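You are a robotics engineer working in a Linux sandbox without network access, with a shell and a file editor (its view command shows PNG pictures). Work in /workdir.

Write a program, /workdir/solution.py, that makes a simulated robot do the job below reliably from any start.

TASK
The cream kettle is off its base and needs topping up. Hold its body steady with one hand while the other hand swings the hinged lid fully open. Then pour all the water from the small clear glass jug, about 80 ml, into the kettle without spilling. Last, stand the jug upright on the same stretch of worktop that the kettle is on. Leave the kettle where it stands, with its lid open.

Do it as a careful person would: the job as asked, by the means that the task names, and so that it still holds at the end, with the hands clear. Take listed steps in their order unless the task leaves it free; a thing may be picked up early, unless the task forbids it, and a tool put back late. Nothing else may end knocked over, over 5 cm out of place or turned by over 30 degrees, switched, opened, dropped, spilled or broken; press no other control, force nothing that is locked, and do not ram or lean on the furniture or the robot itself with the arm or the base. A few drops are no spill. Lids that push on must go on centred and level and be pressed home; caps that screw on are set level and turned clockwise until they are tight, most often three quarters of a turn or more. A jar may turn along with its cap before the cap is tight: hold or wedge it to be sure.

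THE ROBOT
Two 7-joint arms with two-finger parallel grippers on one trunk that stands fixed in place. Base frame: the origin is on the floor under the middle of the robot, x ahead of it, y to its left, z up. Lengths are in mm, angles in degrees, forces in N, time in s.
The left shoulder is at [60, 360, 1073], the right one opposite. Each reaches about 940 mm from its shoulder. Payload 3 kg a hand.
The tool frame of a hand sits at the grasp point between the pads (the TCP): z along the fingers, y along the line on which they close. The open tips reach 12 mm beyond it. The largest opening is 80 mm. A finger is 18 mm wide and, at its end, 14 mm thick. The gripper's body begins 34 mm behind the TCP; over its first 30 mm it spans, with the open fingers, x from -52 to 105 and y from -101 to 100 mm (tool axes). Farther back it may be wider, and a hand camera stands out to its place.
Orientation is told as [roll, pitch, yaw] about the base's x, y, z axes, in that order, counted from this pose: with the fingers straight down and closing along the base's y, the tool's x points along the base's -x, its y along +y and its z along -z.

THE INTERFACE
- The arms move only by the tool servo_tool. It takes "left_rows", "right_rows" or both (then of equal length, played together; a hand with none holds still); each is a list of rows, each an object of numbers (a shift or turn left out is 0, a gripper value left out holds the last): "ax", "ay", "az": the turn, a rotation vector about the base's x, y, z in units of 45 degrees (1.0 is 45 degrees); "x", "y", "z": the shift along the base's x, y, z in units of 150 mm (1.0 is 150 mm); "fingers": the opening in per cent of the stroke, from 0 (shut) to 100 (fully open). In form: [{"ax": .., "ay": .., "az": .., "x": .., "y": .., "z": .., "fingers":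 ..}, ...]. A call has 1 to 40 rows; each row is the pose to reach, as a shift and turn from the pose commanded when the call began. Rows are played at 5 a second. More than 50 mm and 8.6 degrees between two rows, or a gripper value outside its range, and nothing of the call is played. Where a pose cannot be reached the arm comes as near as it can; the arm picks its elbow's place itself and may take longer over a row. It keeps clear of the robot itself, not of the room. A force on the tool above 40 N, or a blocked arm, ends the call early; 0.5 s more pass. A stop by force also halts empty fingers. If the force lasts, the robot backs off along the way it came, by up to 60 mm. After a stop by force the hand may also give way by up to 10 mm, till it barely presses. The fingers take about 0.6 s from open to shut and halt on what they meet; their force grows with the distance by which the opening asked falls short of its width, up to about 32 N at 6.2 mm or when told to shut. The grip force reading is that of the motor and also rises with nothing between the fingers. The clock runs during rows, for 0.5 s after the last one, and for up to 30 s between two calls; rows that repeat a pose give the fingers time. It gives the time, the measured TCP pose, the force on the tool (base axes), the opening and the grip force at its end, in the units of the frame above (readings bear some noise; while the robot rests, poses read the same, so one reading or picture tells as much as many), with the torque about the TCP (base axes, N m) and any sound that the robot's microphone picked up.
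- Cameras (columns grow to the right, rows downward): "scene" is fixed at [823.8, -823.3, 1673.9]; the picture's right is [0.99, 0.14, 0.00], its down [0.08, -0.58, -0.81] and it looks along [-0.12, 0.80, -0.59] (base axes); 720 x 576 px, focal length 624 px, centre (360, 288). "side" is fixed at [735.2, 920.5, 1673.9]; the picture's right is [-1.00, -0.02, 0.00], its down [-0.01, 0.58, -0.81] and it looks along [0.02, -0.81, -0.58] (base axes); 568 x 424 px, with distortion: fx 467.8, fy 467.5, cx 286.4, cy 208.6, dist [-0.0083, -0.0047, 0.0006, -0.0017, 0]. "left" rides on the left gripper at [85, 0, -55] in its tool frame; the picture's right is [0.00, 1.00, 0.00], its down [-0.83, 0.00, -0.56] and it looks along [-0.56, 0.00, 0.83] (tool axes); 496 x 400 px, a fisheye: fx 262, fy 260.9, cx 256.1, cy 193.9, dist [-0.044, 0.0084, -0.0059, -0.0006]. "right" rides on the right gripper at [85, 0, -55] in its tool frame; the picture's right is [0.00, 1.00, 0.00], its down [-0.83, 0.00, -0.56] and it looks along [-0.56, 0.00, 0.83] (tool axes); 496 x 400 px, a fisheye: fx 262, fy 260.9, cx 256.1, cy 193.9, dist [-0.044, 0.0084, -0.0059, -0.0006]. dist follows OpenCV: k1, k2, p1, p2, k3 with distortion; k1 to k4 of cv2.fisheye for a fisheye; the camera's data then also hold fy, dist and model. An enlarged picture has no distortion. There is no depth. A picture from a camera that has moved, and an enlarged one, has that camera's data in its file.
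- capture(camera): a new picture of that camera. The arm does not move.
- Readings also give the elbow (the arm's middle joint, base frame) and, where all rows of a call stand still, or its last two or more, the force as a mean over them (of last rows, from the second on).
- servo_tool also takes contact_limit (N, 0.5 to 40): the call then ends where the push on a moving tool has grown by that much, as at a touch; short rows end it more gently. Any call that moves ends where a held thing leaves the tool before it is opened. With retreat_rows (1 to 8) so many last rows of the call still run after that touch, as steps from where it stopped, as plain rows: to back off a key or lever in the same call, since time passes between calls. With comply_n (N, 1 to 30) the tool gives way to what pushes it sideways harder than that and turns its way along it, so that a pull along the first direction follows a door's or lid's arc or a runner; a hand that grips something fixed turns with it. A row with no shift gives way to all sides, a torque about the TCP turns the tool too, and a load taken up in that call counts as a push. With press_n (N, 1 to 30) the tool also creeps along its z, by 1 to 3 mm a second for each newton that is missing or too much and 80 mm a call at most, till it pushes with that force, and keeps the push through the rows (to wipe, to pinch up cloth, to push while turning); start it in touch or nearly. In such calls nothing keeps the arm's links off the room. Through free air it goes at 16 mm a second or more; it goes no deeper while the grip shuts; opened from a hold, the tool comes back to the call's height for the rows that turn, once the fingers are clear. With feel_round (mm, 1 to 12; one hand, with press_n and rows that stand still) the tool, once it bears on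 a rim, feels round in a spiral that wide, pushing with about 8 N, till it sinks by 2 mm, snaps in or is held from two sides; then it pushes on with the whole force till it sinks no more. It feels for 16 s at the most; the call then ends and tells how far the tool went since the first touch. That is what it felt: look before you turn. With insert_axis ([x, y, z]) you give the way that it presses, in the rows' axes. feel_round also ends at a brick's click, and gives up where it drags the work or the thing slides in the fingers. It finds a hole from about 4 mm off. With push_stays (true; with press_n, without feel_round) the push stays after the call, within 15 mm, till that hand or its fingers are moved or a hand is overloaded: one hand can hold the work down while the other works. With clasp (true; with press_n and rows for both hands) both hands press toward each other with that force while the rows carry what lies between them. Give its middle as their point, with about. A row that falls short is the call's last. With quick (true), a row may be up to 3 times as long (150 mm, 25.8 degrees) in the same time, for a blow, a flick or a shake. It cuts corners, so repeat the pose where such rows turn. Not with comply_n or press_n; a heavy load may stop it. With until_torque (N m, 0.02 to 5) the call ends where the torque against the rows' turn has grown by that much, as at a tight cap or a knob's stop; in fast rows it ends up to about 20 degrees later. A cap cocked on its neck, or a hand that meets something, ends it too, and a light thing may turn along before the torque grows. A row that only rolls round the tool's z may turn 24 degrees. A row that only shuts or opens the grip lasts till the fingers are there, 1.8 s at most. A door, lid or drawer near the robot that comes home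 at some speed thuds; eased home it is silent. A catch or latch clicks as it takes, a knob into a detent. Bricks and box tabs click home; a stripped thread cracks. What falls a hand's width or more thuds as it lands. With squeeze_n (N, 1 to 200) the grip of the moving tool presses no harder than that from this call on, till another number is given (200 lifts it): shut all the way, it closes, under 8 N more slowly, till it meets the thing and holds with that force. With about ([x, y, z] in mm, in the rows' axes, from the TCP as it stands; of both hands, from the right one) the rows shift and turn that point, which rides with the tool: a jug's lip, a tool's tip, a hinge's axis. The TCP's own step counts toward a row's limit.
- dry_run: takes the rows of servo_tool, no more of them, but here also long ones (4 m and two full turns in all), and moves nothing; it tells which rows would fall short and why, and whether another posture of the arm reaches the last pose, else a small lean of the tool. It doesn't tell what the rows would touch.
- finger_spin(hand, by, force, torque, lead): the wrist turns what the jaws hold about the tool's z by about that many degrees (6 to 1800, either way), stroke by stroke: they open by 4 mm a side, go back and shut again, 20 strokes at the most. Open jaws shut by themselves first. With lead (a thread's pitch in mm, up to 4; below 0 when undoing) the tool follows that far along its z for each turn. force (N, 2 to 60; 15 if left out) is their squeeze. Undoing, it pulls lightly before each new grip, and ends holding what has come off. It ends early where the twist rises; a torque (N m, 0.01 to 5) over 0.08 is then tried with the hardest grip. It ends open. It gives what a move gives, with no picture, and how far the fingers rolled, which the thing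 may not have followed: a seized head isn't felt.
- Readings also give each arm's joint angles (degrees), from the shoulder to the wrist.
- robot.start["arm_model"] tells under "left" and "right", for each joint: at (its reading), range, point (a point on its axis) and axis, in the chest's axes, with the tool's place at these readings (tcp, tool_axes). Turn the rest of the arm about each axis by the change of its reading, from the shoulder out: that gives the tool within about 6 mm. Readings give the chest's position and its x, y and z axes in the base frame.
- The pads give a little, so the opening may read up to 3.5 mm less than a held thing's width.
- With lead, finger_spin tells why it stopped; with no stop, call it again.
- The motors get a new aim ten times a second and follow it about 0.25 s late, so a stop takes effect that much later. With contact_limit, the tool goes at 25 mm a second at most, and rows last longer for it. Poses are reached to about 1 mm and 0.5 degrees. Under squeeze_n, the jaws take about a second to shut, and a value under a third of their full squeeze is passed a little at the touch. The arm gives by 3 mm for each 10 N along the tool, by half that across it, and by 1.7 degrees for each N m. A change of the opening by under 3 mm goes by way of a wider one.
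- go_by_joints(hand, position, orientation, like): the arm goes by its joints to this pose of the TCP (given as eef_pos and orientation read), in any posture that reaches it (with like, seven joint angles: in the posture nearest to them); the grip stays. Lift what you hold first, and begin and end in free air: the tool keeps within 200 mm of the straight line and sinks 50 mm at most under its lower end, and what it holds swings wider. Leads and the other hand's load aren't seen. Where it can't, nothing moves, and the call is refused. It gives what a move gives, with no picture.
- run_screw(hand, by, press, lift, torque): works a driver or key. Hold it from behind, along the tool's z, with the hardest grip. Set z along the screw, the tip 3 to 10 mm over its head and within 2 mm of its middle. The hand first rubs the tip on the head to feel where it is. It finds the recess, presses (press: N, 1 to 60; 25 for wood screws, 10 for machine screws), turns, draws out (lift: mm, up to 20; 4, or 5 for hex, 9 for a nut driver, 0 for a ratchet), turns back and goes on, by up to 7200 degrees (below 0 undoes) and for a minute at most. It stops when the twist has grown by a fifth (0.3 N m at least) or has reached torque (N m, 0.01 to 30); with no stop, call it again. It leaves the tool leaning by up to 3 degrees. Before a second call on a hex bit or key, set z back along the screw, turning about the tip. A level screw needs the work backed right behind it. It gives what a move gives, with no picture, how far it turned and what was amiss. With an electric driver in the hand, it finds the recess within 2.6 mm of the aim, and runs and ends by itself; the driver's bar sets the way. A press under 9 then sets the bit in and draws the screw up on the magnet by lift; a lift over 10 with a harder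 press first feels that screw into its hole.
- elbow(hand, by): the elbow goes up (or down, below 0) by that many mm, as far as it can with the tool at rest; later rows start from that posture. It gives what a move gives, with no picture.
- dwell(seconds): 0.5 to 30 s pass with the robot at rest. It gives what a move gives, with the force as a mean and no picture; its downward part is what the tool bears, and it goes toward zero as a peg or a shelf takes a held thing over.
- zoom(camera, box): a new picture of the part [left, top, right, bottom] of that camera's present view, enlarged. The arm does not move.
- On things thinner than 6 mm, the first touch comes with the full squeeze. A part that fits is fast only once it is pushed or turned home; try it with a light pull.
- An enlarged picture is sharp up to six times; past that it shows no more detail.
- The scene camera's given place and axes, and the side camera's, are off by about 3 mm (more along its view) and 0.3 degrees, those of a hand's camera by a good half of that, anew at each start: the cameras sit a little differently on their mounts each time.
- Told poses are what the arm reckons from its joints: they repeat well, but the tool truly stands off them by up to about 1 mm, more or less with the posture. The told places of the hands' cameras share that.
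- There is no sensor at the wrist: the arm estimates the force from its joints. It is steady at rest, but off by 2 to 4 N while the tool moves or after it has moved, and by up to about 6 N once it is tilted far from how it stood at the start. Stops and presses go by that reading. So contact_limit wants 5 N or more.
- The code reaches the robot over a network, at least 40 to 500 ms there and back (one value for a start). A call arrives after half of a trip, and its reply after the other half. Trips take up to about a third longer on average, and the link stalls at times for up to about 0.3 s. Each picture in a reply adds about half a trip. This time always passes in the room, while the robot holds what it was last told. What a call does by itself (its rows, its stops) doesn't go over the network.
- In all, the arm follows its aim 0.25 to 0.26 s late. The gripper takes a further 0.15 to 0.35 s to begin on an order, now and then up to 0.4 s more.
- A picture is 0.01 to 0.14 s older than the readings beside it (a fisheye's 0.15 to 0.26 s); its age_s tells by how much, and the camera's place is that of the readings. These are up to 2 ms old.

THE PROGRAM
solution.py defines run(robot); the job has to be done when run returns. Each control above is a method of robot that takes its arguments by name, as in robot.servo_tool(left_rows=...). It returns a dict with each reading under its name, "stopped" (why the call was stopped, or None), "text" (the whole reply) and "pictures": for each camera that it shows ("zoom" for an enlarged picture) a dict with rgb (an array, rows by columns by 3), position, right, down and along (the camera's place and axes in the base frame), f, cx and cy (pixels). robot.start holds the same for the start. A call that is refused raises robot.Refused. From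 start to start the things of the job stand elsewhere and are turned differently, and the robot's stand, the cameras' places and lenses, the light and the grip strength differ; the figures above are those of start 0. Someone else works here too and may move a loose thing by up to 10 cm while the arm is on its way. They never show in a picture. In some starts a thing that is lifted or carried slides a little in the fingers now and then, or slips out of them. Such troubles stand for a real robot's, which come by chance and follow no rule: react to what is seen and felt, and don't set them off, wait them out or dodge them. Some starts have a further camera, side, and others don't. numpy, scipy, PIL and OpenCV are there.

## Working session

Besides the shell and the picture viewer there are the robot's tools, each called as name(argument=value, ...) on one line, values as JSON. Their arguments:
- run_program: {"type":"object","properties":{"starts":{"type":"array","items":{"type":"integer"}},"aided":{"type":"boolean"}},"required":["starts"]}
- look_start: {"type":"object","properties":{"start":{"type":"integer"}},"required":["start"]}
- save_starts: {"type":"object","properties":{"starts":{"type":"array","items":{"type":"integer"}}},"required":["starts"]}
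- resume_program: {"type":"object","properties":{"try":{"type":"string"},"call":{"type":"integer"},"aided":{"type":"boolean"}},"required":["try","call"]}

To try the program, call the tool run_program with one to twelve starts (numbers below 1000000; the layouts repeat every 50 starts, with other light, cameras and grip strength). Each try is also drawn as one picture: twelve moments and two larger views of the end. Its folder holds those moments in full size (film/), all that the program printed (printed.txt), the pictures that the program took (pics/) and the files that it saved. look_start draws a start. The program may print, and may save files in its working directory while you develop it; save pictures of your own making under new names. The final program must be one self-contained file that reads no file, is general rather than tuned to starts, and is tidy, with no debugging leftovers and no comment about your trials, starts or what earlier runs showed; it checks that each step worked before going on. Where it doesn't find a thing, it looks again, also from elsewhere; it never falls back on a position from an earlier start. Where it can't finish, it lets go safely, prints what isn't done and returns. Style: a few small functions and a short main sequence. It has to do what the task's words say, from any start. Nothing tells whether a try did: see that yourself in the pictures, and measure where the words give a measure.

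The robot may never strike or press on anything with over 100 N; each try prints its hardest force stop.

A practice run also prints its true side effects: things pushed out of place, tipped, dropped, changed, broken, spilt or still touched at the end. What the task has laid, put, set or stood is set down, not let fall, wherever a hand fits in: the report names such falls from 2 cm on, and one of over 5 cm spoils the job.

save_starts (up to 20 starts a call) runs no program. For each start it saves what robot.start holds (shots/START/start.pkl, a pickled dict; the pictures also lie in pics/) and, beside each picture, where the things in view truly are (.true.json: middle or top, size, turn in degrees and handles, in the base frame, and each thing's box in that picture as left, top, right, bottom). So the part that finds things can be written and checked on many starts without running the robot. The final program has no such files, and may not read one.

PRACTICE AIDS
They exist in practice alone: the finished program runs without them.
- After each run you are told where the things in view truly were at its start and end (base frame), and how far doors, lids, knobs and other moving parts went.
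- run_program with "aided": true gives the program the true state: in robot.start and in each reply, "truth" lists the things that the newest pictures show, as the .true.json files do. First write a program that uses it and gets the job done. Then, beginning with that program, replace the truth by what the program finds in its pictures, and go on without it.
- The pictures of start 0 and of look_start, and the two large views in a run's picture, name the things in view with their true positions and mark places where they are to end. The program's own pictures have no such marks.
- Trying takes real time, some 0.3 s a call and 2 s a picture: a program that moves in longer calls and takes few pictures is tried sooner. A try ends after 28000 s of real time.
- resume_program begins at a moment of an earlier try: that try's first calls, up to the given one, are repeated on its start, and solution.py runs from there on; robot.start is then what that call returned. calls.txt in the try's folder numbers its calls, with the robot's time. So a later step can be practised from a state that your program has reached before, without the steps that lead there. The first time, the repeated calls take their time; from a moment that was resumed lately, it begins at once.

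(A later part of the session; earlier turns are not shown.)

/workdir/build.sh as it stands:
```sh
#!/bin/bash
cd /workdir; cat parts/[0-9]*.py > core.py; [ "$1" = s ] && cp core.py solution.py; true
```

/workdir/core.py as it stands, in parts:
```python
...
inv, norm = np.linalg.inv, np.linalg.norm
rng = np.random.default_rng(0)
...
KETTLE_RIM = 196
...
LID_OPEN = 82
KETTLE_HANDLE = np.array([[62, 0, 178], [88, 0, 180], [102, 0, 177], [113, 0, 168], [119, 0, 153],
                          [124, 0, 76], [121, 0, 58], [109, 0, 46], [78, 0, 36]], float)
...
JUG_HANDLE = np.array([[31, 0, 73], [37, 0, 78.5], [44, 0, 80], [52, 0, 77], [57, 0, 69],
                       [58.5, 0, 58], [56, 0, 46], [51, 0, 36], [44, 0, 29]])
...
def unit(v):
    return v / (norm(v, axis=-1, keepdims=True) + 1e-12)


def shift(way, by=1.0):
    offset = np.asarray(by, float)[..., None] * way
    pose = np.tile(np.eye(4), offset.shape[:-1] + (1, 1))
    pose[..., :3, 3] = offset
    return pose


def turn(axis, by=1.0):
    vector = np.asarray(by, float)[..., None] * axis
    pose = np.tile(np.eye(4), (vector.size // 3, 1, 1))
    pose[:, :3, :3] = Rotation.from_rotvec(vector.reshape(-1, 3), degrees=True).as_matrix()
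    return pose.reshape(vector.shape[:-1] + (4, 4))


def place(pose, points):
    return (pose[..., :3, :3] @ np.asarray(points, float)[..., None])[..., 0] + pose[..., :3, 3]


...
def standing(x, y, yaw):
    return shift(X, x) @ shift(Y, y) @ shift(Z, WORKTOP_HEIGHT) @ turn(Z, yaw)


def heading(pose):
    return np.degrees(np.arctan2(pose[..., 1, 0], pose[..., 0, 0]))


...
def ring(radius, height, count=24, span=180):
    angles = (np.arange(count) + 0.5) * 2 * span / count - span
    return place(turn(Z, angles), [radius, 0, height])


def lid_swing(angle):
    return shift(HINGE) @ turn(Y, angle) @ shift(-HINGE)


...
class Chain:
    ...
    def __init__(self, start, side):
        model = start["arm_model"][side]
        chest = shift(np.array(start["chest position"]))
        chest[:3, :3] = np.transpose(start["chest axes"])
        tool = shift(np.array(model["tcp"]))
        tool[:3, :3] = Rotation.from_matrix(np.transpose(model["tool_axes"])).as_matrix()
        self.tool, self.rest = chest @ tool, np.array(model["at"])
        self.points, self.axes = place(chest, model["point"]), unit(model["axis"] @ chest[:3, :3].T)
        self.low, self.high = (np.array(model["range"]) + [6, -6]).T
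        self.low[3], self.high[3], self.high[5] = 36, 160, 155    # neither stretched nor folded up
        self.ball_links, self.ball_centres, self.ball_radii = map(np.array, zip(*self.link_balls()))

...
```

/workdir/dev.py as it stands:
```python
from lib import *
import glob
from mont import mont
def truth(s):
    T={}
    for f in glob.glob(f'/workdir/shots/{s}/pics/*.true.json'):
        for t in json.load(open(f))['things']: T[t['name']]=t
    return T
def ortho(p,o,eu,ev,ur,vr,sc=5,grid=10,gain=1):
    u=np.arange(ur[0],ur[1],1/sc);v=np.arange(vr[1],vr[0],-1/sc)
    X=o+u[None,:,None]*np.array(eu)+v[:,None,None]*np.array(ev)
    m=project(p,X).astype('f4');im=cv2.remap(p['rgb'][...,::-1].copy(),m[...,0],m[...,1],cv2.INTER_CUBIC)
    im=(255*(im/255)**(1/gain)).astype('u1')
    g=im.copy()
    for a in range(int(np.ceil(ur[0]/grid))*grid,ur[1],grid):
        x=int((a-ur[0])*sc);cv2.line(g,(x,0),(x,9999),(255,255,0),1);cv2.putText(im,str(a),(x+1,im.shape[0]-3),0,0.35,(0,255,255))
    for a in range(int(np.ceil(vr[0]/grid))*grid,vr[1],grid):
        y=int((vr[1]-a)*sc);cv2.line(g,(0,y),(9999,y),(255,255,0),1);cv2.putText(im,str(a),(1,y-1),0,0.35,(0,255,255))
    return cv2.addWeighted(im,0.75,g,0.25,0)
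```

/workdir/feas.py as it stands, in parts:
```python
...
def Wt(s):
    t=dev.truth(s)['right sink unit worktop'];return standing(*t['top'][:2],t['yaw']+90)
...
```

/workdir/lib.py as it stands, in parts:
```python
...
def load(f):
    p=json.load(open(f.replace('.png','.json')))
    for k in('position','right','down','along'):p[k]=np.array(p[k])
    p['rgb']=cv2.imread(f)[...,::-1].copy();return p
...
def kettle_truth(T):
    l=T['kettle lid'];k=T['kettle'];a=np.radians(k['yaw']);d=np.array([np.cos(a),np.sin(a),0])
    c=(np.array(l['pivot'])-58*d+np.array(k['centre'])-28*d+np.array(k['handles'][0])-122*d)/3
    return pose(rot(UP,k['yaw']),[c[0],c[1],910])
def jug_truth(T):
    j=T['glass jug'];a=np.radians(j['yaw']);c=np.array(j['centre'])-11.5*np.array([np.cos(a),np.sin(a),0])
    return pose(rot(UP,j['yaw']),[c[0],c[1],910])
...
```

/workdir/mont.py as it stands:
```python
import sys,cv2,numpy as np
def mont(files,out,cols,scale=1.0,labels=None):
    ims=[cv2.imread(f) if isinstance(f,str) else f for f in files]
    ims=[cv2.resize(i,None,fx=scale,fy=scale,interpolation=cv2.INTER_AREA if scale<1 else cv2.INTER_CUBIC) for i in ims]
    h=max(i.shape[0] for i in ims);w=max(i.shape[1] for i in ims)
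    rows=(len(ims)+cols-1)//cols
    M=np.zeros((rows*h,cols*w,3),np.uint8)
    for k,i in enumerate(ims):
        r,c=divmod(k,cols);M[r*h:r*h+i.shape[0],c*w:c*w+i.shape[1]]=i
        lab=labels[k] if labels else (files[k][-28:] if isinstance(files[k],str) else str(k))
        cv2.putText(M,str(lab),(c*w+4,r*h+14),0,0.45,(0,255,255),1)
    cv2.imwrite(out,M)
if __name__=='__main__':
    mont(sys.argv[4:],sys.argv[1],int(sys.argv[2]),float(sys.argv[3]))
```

View /workdir/v/a.png

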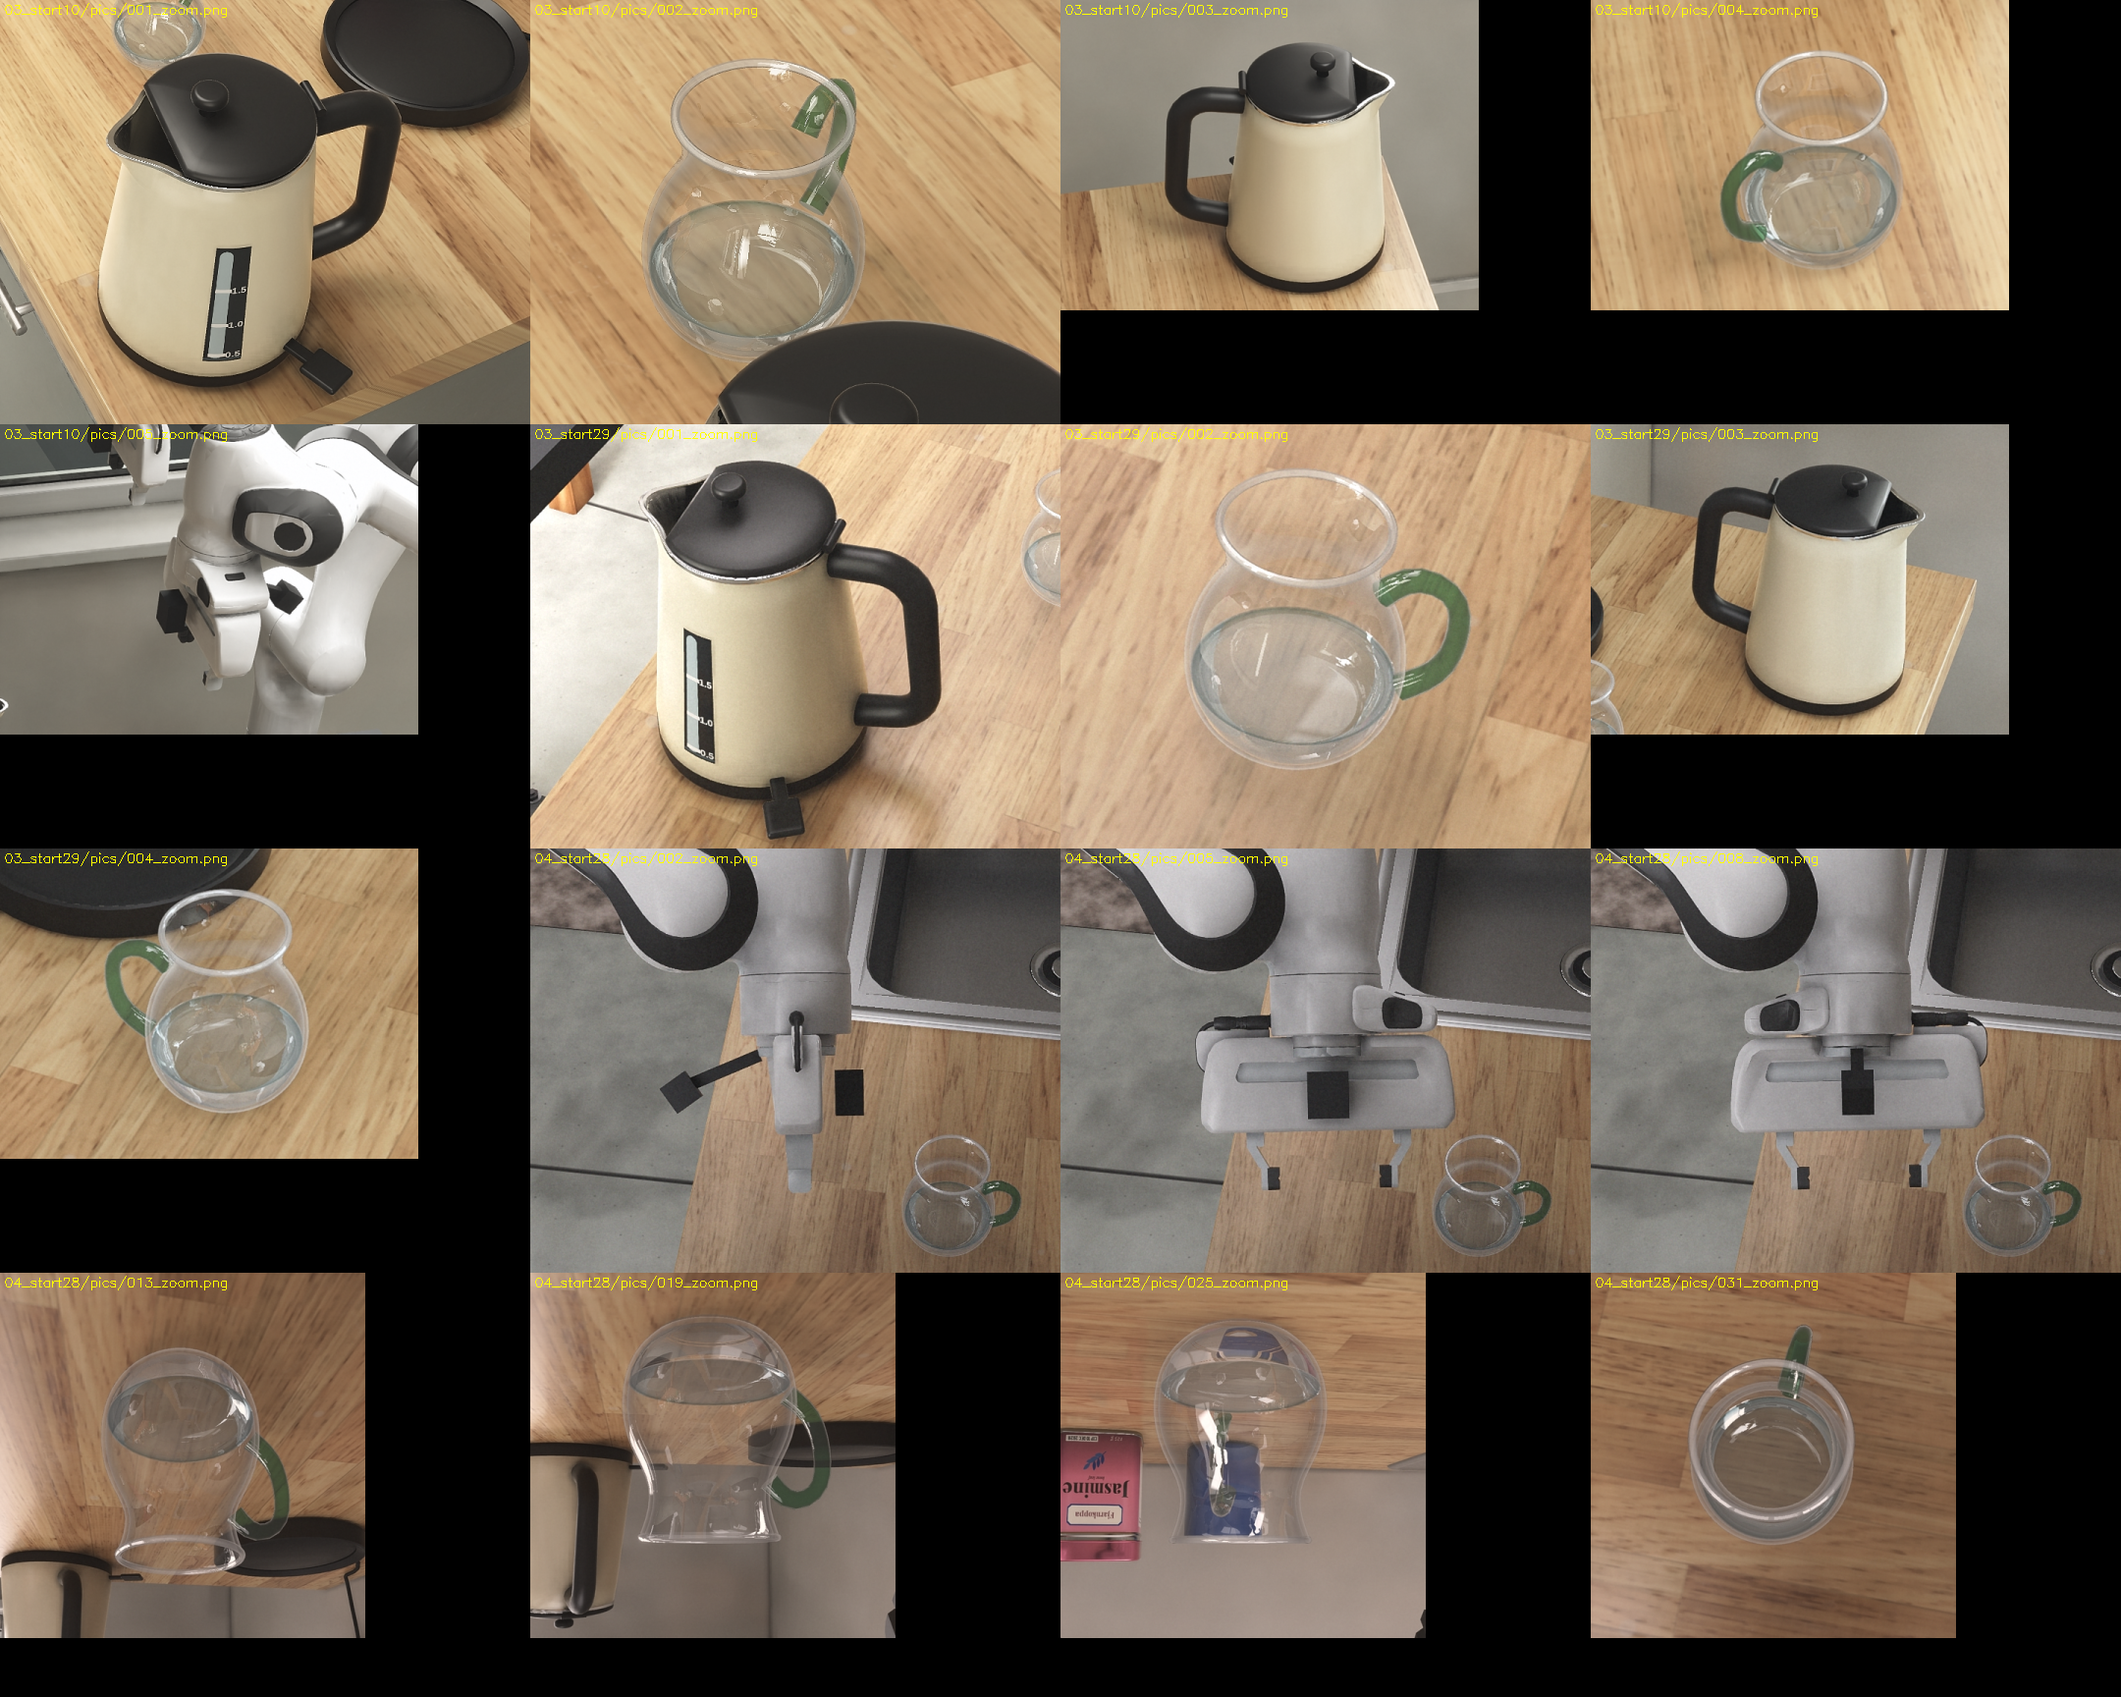

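View /workdir/v/b.png

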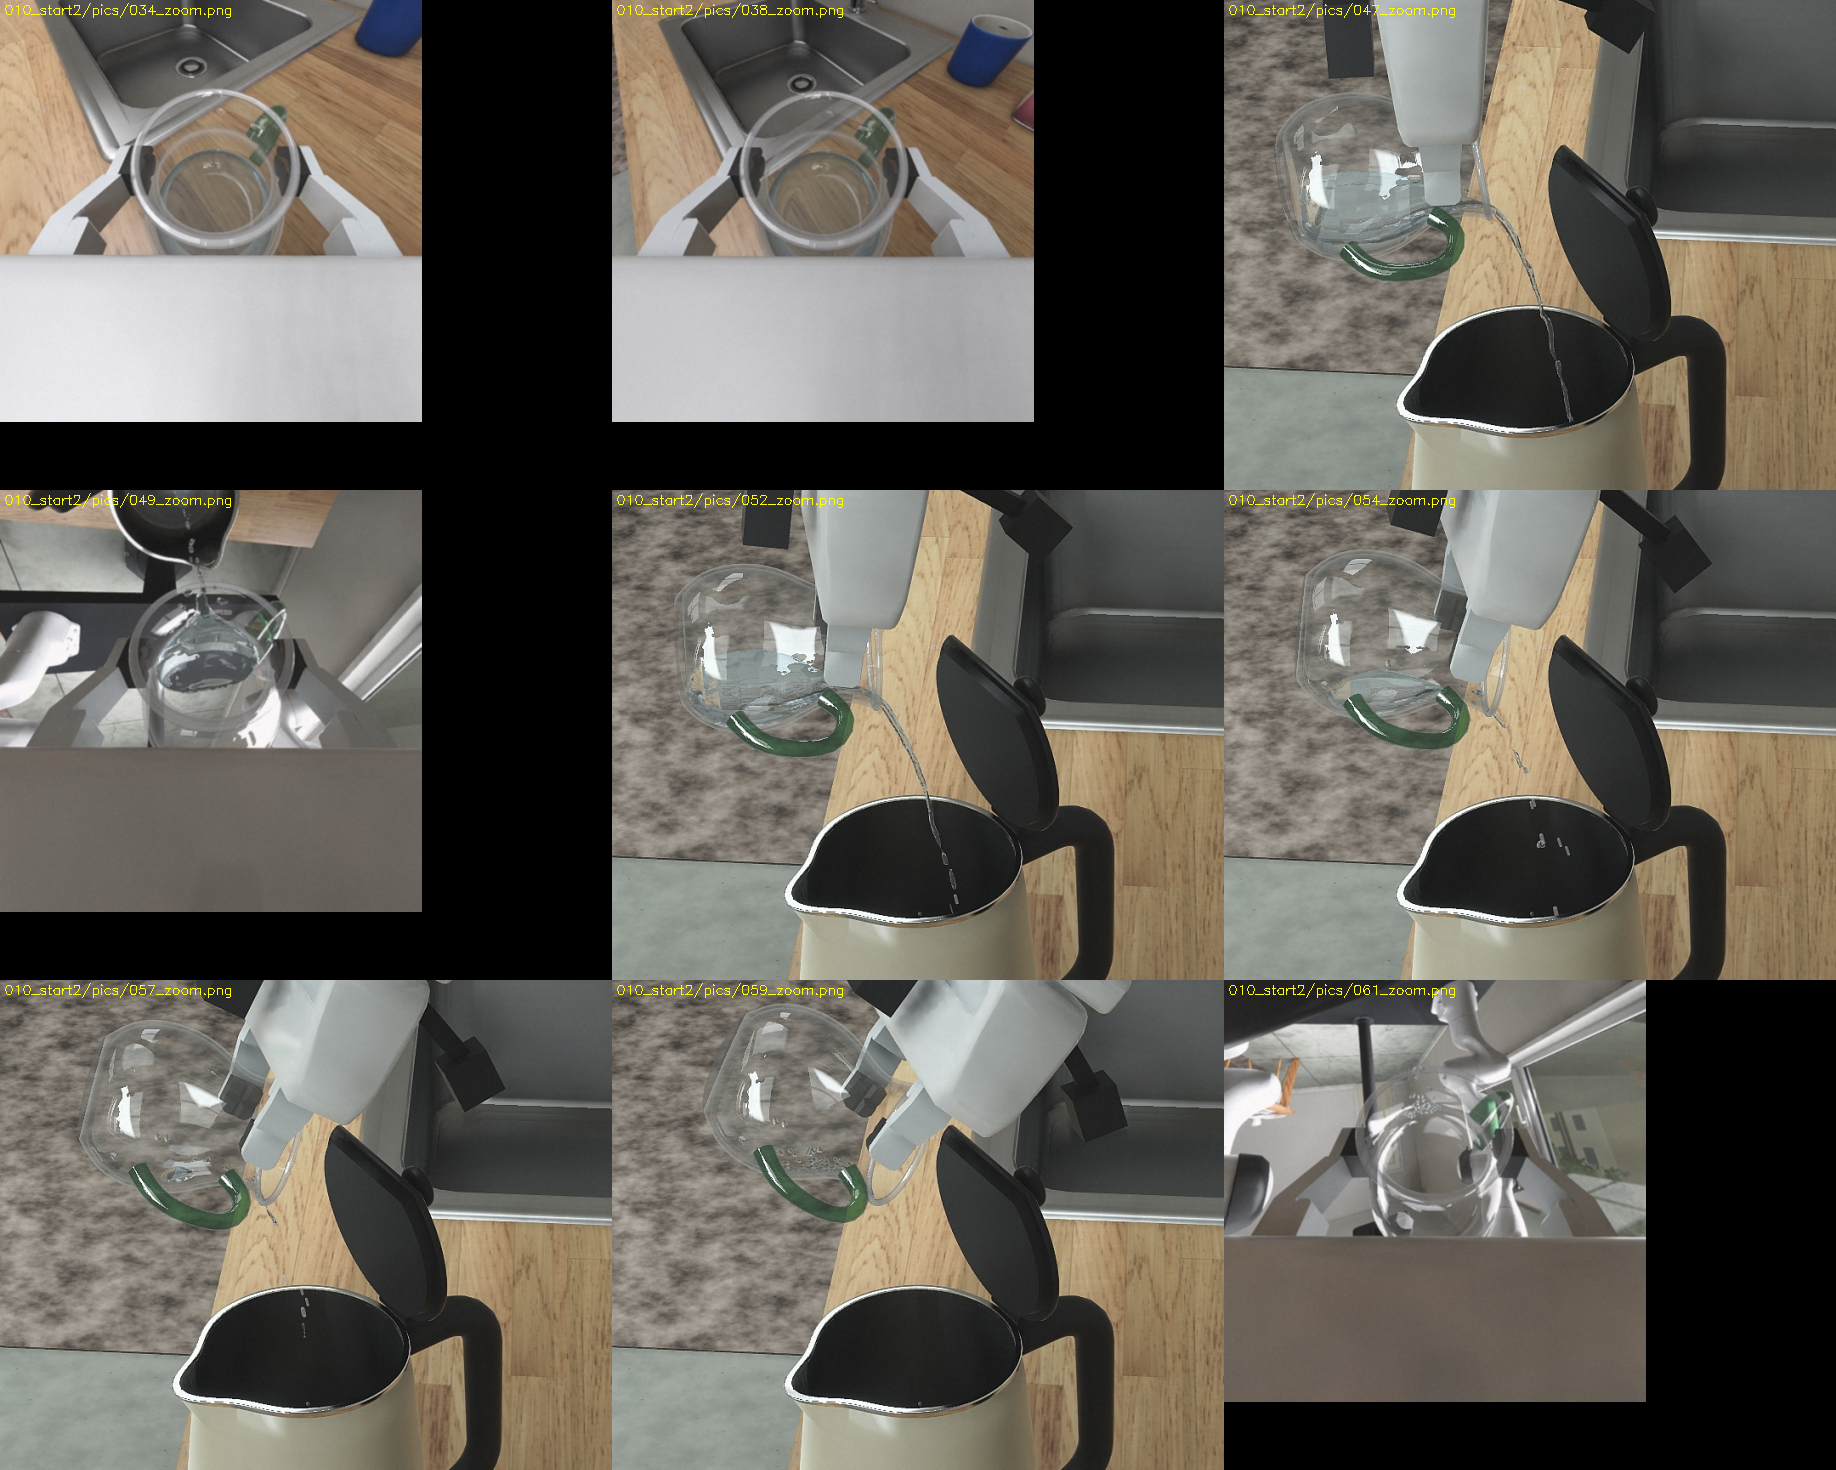

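```bash
cd /workdir && cat > parts/20_vision.py <<'EOF'

# ---------------------------------------------------------------- outlines of the things

# How a thing's logarithmic red, green and blue differ from those beside it.
DARK, WOOD, GLASS = (-0.6, -0.6, -0.4), (3, 0, -3), (-4, 0, 6)
GREEN, PINK, BLUE, WATER = (-4.5, 4.5, -0.5), (1, -2.5, 1.5), (-1, 0, 1), (-7, 2, 4)

Outline = namedtuple("Outline", "edges opaque")


def edge(line, colour, radius=0, depth=99):
    """Points of a line that has the colour on its left, out to the radius on its right."""
    return np.c_[line, unit(np.gradient(line, axis=0)), np.tile([*colour, radius, depth], (len(line), 1))]


def tube(line, colour, radius):
    return np.r_[edge(line, colour, radius, radius), edge(line[::-1], colour, radius, radius)]


def spaced(line, count):
    lengths = np.r_[0, np.cumsum(norm(np.diff(line, axis=0), axis=1))]
    return np.transpose([np.interp((np.arange(count) + 0.5) / count, lengths / lengths[-1], column)
                         for column in np.transpose(line)])


def kettle_outline(lid_open):
    lid = place(lid_swing(LID_OPEN * lid_open), ring(57.5, 200, 14, 140))
    parts = [tube(spaced(KETTLE_HANDLE, 16), DARK, 11.6), tube(ring(75, 6), DARK, 4),
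             edge(ring(57, KETTLE_RIM, 14, 140), DARK), tube(place(turn(Z, -60), [[100, 0, 24], [112, 0, 24]]), DARK, 9)]
    if lid_open:
        parts.append(tube(lid, DARK, 0)[:0])
    else:
        parts.append(edge(lid, DARK))
    return Outline(np.concatenate(parts), True)


def jug_outline(full):
    belly = edge(ring(1, 0, 16) + 34 * Z, GLASS, 42.5)
    parts = [tube(ring(32.5, 99), GLASS, 1.2), tube(spaced(JUG_HANDLE, 12), GREEN, 4), belly]
    return Outline(np.concatenate(parts + [WATER_LINE.edges] * full), False)


def can_outline(colour, radius, height):
    return Outline(np.concatenate([edge(ring(1, 0, 12) + z * Z, colour, radius) for z in (30, height - 30)]), False)


WATER_LINE = Outline(edge(ring(39, 22.5), WATER), False)
WORKTOP = Outline(np.concatenate([edge(spaced([(*a, 0), (*b, 0)], count), WOOD) for a, b, count in (
    ((-312, 700), (-312, -376), 24), ((-312, -376), (308, -376), 16), ((308, -376), (308, 400), 20),
    ((280, 405), (-222, 405), 16), ((-222, 405), (-222, 700), 8))]), False)


# ---------------------------------------------------------------- matching outlines to pictures

def project(view, points):
    """Columns and rows of points in a picture; far off the picture where the lens doesn't reach."""
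    x, y, z = np.moveaxis((points - view["position"]) @ np.transpose([view[a] for a in ("right", "down", "along")]), -1, 0)
    aside = np.hypot(x, y) + 1e-6
    unseen = aside > (1.75 if view.get("model") in (None, "fisheye") else 1) * z
    if view.get("model") == "fisheye":
        angle = np.arctan2(aside, z)
        scale = angle * np.polyval([*view["dist"][::-1], 1], angle ** 2) / aside
        x, y = x * scale, y * scale
    else:
        x, y = x / np.maximum(z, 1), y / np.maximum(z, 1)
        if view.get("model"):
            k1, k2, p1, p2, k3 = view["dist"]
            square = x * x + y * y
            scale = np.polyval([k3, k2, k1, 1], square) + 2 * (p1 * y + p2 * x)
            x, y = x * scale + p2 * square, y * scale + p1 * square
    return view["cx"] + view["f"] * x - 1e4 * unseen, view["cy"] + view.get("fy", view["f"]) * y


def colours(view, points, blur):
    """Logarithmic colours where the points appear, blurred over so many mm."""
    distance = norm(points.reshape(-1, 3)[::7].mean(0) - view["position"])
    size = 1 + 2 * min(20, int(0.9 * blur * view["f"] / distance))
    image = cv2.blur(cv2.blur(np.log(view["rgb"] + np.float32(12)), (size, size)), (size, size))
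    columns, rows = (part.reshape(len(points), -1).astype(np.float32) for part in project(view, points))
    return cv2.remap(image, columns, rows, cv2.INTER_LINEAR, borderValue=[np.nan] * 3).reshape(points.shape)


def behind_kettle(points, sights):
    nearest = -(points[:, :2] * sights[..., :2]).sum(-1) / (sights[..., :2] ** 2).sum(-1)
    under_rim = (KETTLE_RIM - points[:, 2]) / np.maximum(sights[..., 2], 1)
    x, y, z = np.moveaxis(points + np.minimum(nearest, under_rim).clip(0, 1)[..., None] * sights, -1, 0)
    return (np.hypot(x, y) < 75 - 0.08 * z) & (under_rim > 0)


def match(view, outline, poses, reach):
    """How well the outline shows at each pose, up to 1, by the colours so many mm off its edges."""
    centres, tangents, tints, radii, depths = np.split(outline.edges, [3, 6, 9, 10], 1)
    sights = place(inv(poses), view["position"])[:, None] - centres
    across = np.array([radii - np.minimum(depths, reach), radii + reach])
    points = centres + across * unit(np.cross(tangents, sights))[:, None]
    seen = colours(view, points @ poses[:, None, :3, :3].swapaxes(2, 3) + poses[:, None, None, :3, 3], 0.7 * reach)
    contrast = np.tanh(((seen[:, 0] - seen[:, 1]) * tints).sum(-1)) - 0.1
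    if outline.opaque:
        contrast[behind_kettle(centres, sights)] = 0
    return np.nansum(contrast, 1) / len(centres)


def fit(views, outline, poses, reach, jitter, finest=1.5):
    """The best match that these first guesses lead to, by ever finer steps, and its score in each view."""
    for reach in np.geomspace(reach, finest, 2 + int(3 * np.log(reach / finest))).repeat(2):
        best = poses[np.argsort(-sum(match(view, outline, poses, reach) for view in views))]
        count = int(150 + 70 * reach)
        poses = np.r_[best[:10], best[(count / 10 * rng.random(count) ** 2).astype(int)] @ jitter(count, reach)]
    return best[0], np.array([match(view, outline, best[:1], finest)[0] for view in views])


def on_worktop(count, reach):
    """Random small moves of a standing thing; coarse ones may turn it any way."""
    sizes = reach * rng.uniform(0.15, 1, count)
    angles = rng.normal(0, sizes * np.where(sizes > 7, 8, 1))
    return shift(rng.normal(0, [1, 1, 0], (count, 3)), 0.7 * sizes) @ turn(Z, angles)


def scattered(frame, length, width, count, yaw=180):
    return frame @ shift(rng.uniform(-1, 1, (count, 3)) * [length, width, 0]) @ turn(Z, rng.uniform(-yaw, yaw, count))

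EOF
./build.sh; cat > vt.py <<'EOF'
from core import *
import dev,pickle,time,sys
from feas import Wt
def err(P,T):
    d=inv(T)@P;return f'{d[0,3]:5.1f} {d[1,3]:5.1f} {heading(d):5.1f}'
def wj(count,reach):
    sizes = reach * rng.uniform(0.15, 1, count)
    return shift(rng.normal(0, [1, 1, 0], (count, 3)), 0.7 * sizes) @ turn(Z, rng.normal(0,sizes/8))
if __name__=='__main__':
  for s in eval(sys.argv[1]):
    st=pickle.load(open(f'shots/{s}/start.pkl','rb'));T=dev.truth(s);K=dev.kettle_truth(T);J=dev.jug_truth(T);W=Wt(s)
    V=list(st['pictures'].values());out=f'{s:2d}';t=time.time()
    if 'w' in sys.argv[2]:
        P,sc=fit(V,WORKTOP,scattered(standing(600,0,0),400,800,5000,100),80,wj,8);out+=f' W {err(P,W)} {sc.round(2)}'
    if 'k' in sys.argv[2]:
        P,sc=fit(V,kettle_outline(0),scattered(W,300,400,6000),18,on_worktop);out+=f' K {err(P,K)} {sc.round(2)}'
    if 'j' in sys.argv[2]:
        P,sc=fit(V,jug_outline(1),scattered(W,300,400,6000),14,on_worktop);out+=f' J {err(P,J)} {sc.round(2)}'
    print(out,round(time.time()-t),flush=True)
EOF
export OMP_NUM_THREADS=1; (python3 vt.py "range(15)" wkj > /tmp/a.txt & python3 vt.py "range(15,30)" wkj > /tmp/b.txt; wait); cat /tmp/a.txt /tmp/b.txt
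```

```text
 0 W  -1.7  -1.7   0.1 [0.26 0.37 0.34 0.31] K  -5.0  -4.3   2.3 [ 0.19  0.23  0.19 -0.04] J   2.7  -0.4  -0.7 [0.25 0.01 0.18 0.04] 13
 1 W   1.3  -6.7  -0.2 [0.15 0.34 0.41 0.4 ] K  -0.3  -2.6  -0.1 [0.19 0.25 0.1  0.14] J  -3.0  -1.9   0.5 [0.04 0.15 0.5  0.27] 10
 2 W  -3.5  -4.4  -0.1 [0.3  0.42 0.54 0.43] K  -5.8   0.3  -1.5 [0.33 0.11 0.14 0.18] J  -2.9  -4.7   3.8 [0.2  0.05 0.16 0.36] 10
 3 W  -4.5  -3.6  -0.1 [0.46 0.45 0.39 0.23] K  -0.6   2.5  -0.5 [0.23 0.14 0.26 0.18] J  -0.0  -2.5   0.8 [0.37 0.15 0.35 0.05] 11
 4 W  -0.4  -8.2   0.2 [0.49 0.37 0.45 0.37] K  -1.7   0.9   0.1 [0.17 0.16 0.24 0.32] J  -2.0   0.9   0.0 [0.26 0.13 0.43 0.12] 12
 5 W   1.4  -1.6   0.2 [0.39 0.44 0.42 0.46] K  -0.9   4.8  -4.5 [0.17 0.13 0.03 0.06] J   2.3   1.9  -0.7 [0.53 0.19 0.11 0.06] 13
 6 W  -2.5  -2.5   0.0 [0.37 0.37 0.41 0.42] K  -5.1  -0.8   0.3 [0.22 0.12 0.14 0.  ] J 242.8 319.4 -97.6 [ 0.13  0.09  0.07 -0.01] 13
 7 W  -0.1  -4.5   0.0 [0.43 0.35 0.37 0.48] K  -2.5   1.9  -0.9 [0.13 0.16 0.25 0.19] J   2.7   1.4  -1.1 [-0.07  0.08  0.33  0.27] 14
 8 W  -6.7  -6.7  -0.1 [0.42 0.44 0.46 0.29] K  -1.8  -3.5   0.6 [0.02 0.21 0.08 0.33] J  28.9 -407.4 114.1 [0.12 0.04 0.11 0.09] 12
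 9 W  -3.4 -12.0  -0.0 [0.54 0.44 0.45 0.44] K  -7.5  -2.0  -0.6 [0.18 0.11 0.11 0.27] J  79.7 338.6 -63.0 [ 0.06  0.1   0.09 -0.03] 10
10 W  -8.2  -0.9   0.3 [0.37 0.44 0.31 0.25] K  -5.4   3.4   3.4 [0.26 0.02 0.01 0.05] J 317.9   4.5 -179.5 [ 0.13 -0.04  0.08 -0.06] 10
11 W  -1.0  -6.7   0.2 [0.45 0.43 0.46 0.49] K  -3.2  -2.2   1.4 [0.24 0.23 0.11 0.13] J   2.7  -1.8   2.7 [0.48 0.14 0.07 0.03] 10
12 W   0.6  -5.1  -0.0 [0.41 0.41 0.42 0.44] K  -3.0  -0.8  -0.1 [0.13 0.08 0.13 0.23] J   2.6   0.4  -0.8 [0.47 0.03 0.08 0.21] 10
13 W   1.2  -4.2   0.1 [0.38 0.45 0.51 0.5 ] K   1.3   1.8  -0.3 [-0.02  0.27  0.25  0.34] J  -0.5  -2.2  -0.7 [-0.12  0.27  0.16  0.24] 13
14 W  -1.8  -6.1   0.1 [0.41 0.4  0.44 0.33] K   1.2  -0.1  -0.5 [0.08 0.04 0.09 0.13] J 158.2 -267.4 -115.4 [0.15 0.06 0.09 0.05] 14
15 W  -1.3  -9.8  -0.0 [0.47 0.43 0.44 0.48] K  -5.1  -0.4  -1.5 [0.03 0.05 0.12 0.23] J  -0.4  -4.3  -1.9 [0.35 0.05 0.02 0.02] 12
16 W  -3.2  -3.5  -0.1 [0.32 0.34 0.29 0.46] K  -4.7  -1.8  -0.4 [0.29 0.03 0.07 0.15] J  -0.4   0.9   6.8 [0.08 0.07 0.04 0.33] 10
17 W  -2.9  -0.2   0.1 [0.48 0.51 0.55 0.31] K   1.7  -0.6   0.1 [0.17 0.08 0.2  0.27] J 388.8 -65.1 -57.6 [ 0.11 -0.01  0.09 -0.03] 10
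18 W   0.5  -4.3  -0.0 [0.46 0.5  0.5  0.46] K   0.2  -1.9  -0.7 [-0.05  0.27  0.21  0.26] J -107.3 -406.4 104.5 [ 0.07  0.01  0.11 -0.  ] 10
19 W   4.9  -3.4  -0.0 [0.4  0.08 0.31 0.35] K  -6.1  -3.5  -0.2 [-0.04 -0.01  0.22  0.1 ] J -92.9 158.4 -42.1 [0.08 0.   0.14 0.08] 13
20 W   1.3 -10.8   0.3 [0.48 0.41 0.44 0.39] K  -0.5   1.3   0.5 [0.06 0.15 0.17 0.32] J  -0.4  -6.1   1.9 [ 0.6  -0.03  0.08  0.13] 12
21 W  -1.3  -8.2  -0.1 [0.37 0.34 0.42 0.46] K  -0.1  -0.7   0.7 [-0.02  0.17  0.23  0.  ] J  -4.5  -3.0  -2.0 [0.06 0.05 0.19 0.23] 12
22 W   1.0  -3.9   0.2 [0.39 0.45 0.39 0.44] K  -3.4  -0.8   0.1 [0.32 0.17 0.2  0.03] J  -1.7   2.6   0.8 [0.26 0.03 0.11 0.35] 13
23 W  -3.0  -3.8   0.3 [0.42 0.4  0.37 0.37] K  -2.0  -4.7   1.2 [0.26 0.18 0.08 0.05] J  -4.4  -0.1  -0.3 [ 0.41  0.14  0.17 -0.  ] 12
24 W  -1.5  -7.3  -0.0 [0.31 0.49 0.51 0.43] K  -5.7  -0.8  -0.6 [0.15 0.08 0.12 0.2 ] J   0.2   3.7   0.4 [0.11 0.1  0.22 0.34] 10
25 W  -3.2  -2.2  -0.0 [0.4  0.44 0.41 0.4 ] K  -5.3   0.7  -0.9 [0.18 0.18 0.1  0.1 ] J  -1.4   0.9   0.2 [-0.05  0.07  0.39  0.07] 12
26 W  -3.6  -9.6  -0.1 [0.48 0.42 0.33 0.27] K   1.0   3.1  -0.2 [0.12 0.16 0.04 0.3 ] J   2.0  -7.7   2.8 [0.37 0.02 0.15 0.05] 11
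27 W  -3.1  -8.3  -0.1 [0.51 0.42 0.36 0.48] K  -0.5  -3.3   1.4 [0.16 0.24 0.14 0.12] J  -0.8  -1.4   0.0 [0.35 0.08 0.18 0.06] 12
28 W  -1.5  -5.6  -0.1 [0.56 0.37 0.21 0.43] K  -3.9   3.2  -1.0 [0.11 0.17 0.19 0.03] J  -2.7   1.7  -3.3 [0.39 0.06 0.09 0.01] 12
29 W  -3.7  -5.7   0.2 [0.33 0.4  0.36 0.4 ] K  -3.0   0.7   2.6 [ 0.36 -0.02  0.07  0.15] J   1.9  -2.3   9.9 [ 0.07 -0.01  0.1   0.23] 13
```

```bash
cd /workdir && cat > ov.py <<'EOF'
from core import *
import dev,pickle,glob
def draw(v,outline,P,sc=1,crop=None):
    c,t,ti,r,d=np.split(outline.edges,[3,6,9,10],1);s=place(inv(P),v['position'])-c;n=unit(np.cross(t,s))
    vis=~behind_kettle(c,s[None])[0] if outline.opaque else np.ones(len(c),bool)
    im=cv2.resize(v['rgb'][...,::-1].copy(),None,fx=sc,fy=sc,interpolation=cv2.INTER_CUBIC)
    a=(np.transpose(project(v,place(P,c+r*n)))+0.5)*sc-0.5;b=(np.transpose(project(v,place(P,c+(r+2)*n)))+.5)*sc-.5
    for p,q in zip(a[vis],b[vis]):
        cv2.line(im,tuple(np.round(p).astype(int).tolist()),tuple(np.round(q).astype(int).tolist()),(255,0,0),1);cv2.circle(im,tuple(np.round(p).astype(int).tolist()),1,(0,0,255),-1)
    if crop:
        a=a[a[:,0]>-999];m=(a.max(0)+a.min(0))/2;h=(a.max(0)-a.min(0)).max()*0.62
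        im=cv2.warpAffine(im,np.array([[crop/2/h,0,(h-m[0])*crop/2/h],[0,crop/2/h,(h-m[1])*crop/2/h]]),(crop,crop),flags=cv2.INTER_AREA)
    return im
def free(count,reach):
    sizes=reach*rng.uniform(.15,1,count);return shift(rng.normal(0,1,(count,3)),.7*sizes)@turn(Z,rng.normal(0,sizes*.3))
if __name__=='__main__':
    ims=[]
    for s in(10,29):
        T=dev.truth(s);K=dev.kettle_truth(T);J=dev.jug_truth(T)
        for i,o,P in((1,kettle_outline(0),K),(3,kettle_outline(0),K),(2,jug_outline(1),J)):
            v=dev.load(f'runs/003_start{s}/pics/00{i}_zoom.png')
            Q,sc=fit([v],o,P@free(500,5),5,free,1);print(s,i,(inv(P)@Q)[:3,3].round(1),sc);ims.append(draw(v,o,Q,2,620))
    dev.mont(ims,'v/a.png',3)
EOF
python3 ov.py
```

```text
10 1 [-11.6   0.6   9. ] [0.26051643]
10 3 [-2.2 13.4 -1. ] [0.27267218]
10 2 [ 3.4 13.8 -2.4] [0.44752662]
29 1 [-0.  -3.5  6.8] [0.33630826]
29 3 [-0.9 10.7  8.3] [0.27688161]
29 2 [-0.2  2.4  2.2] [0.41315961]
```

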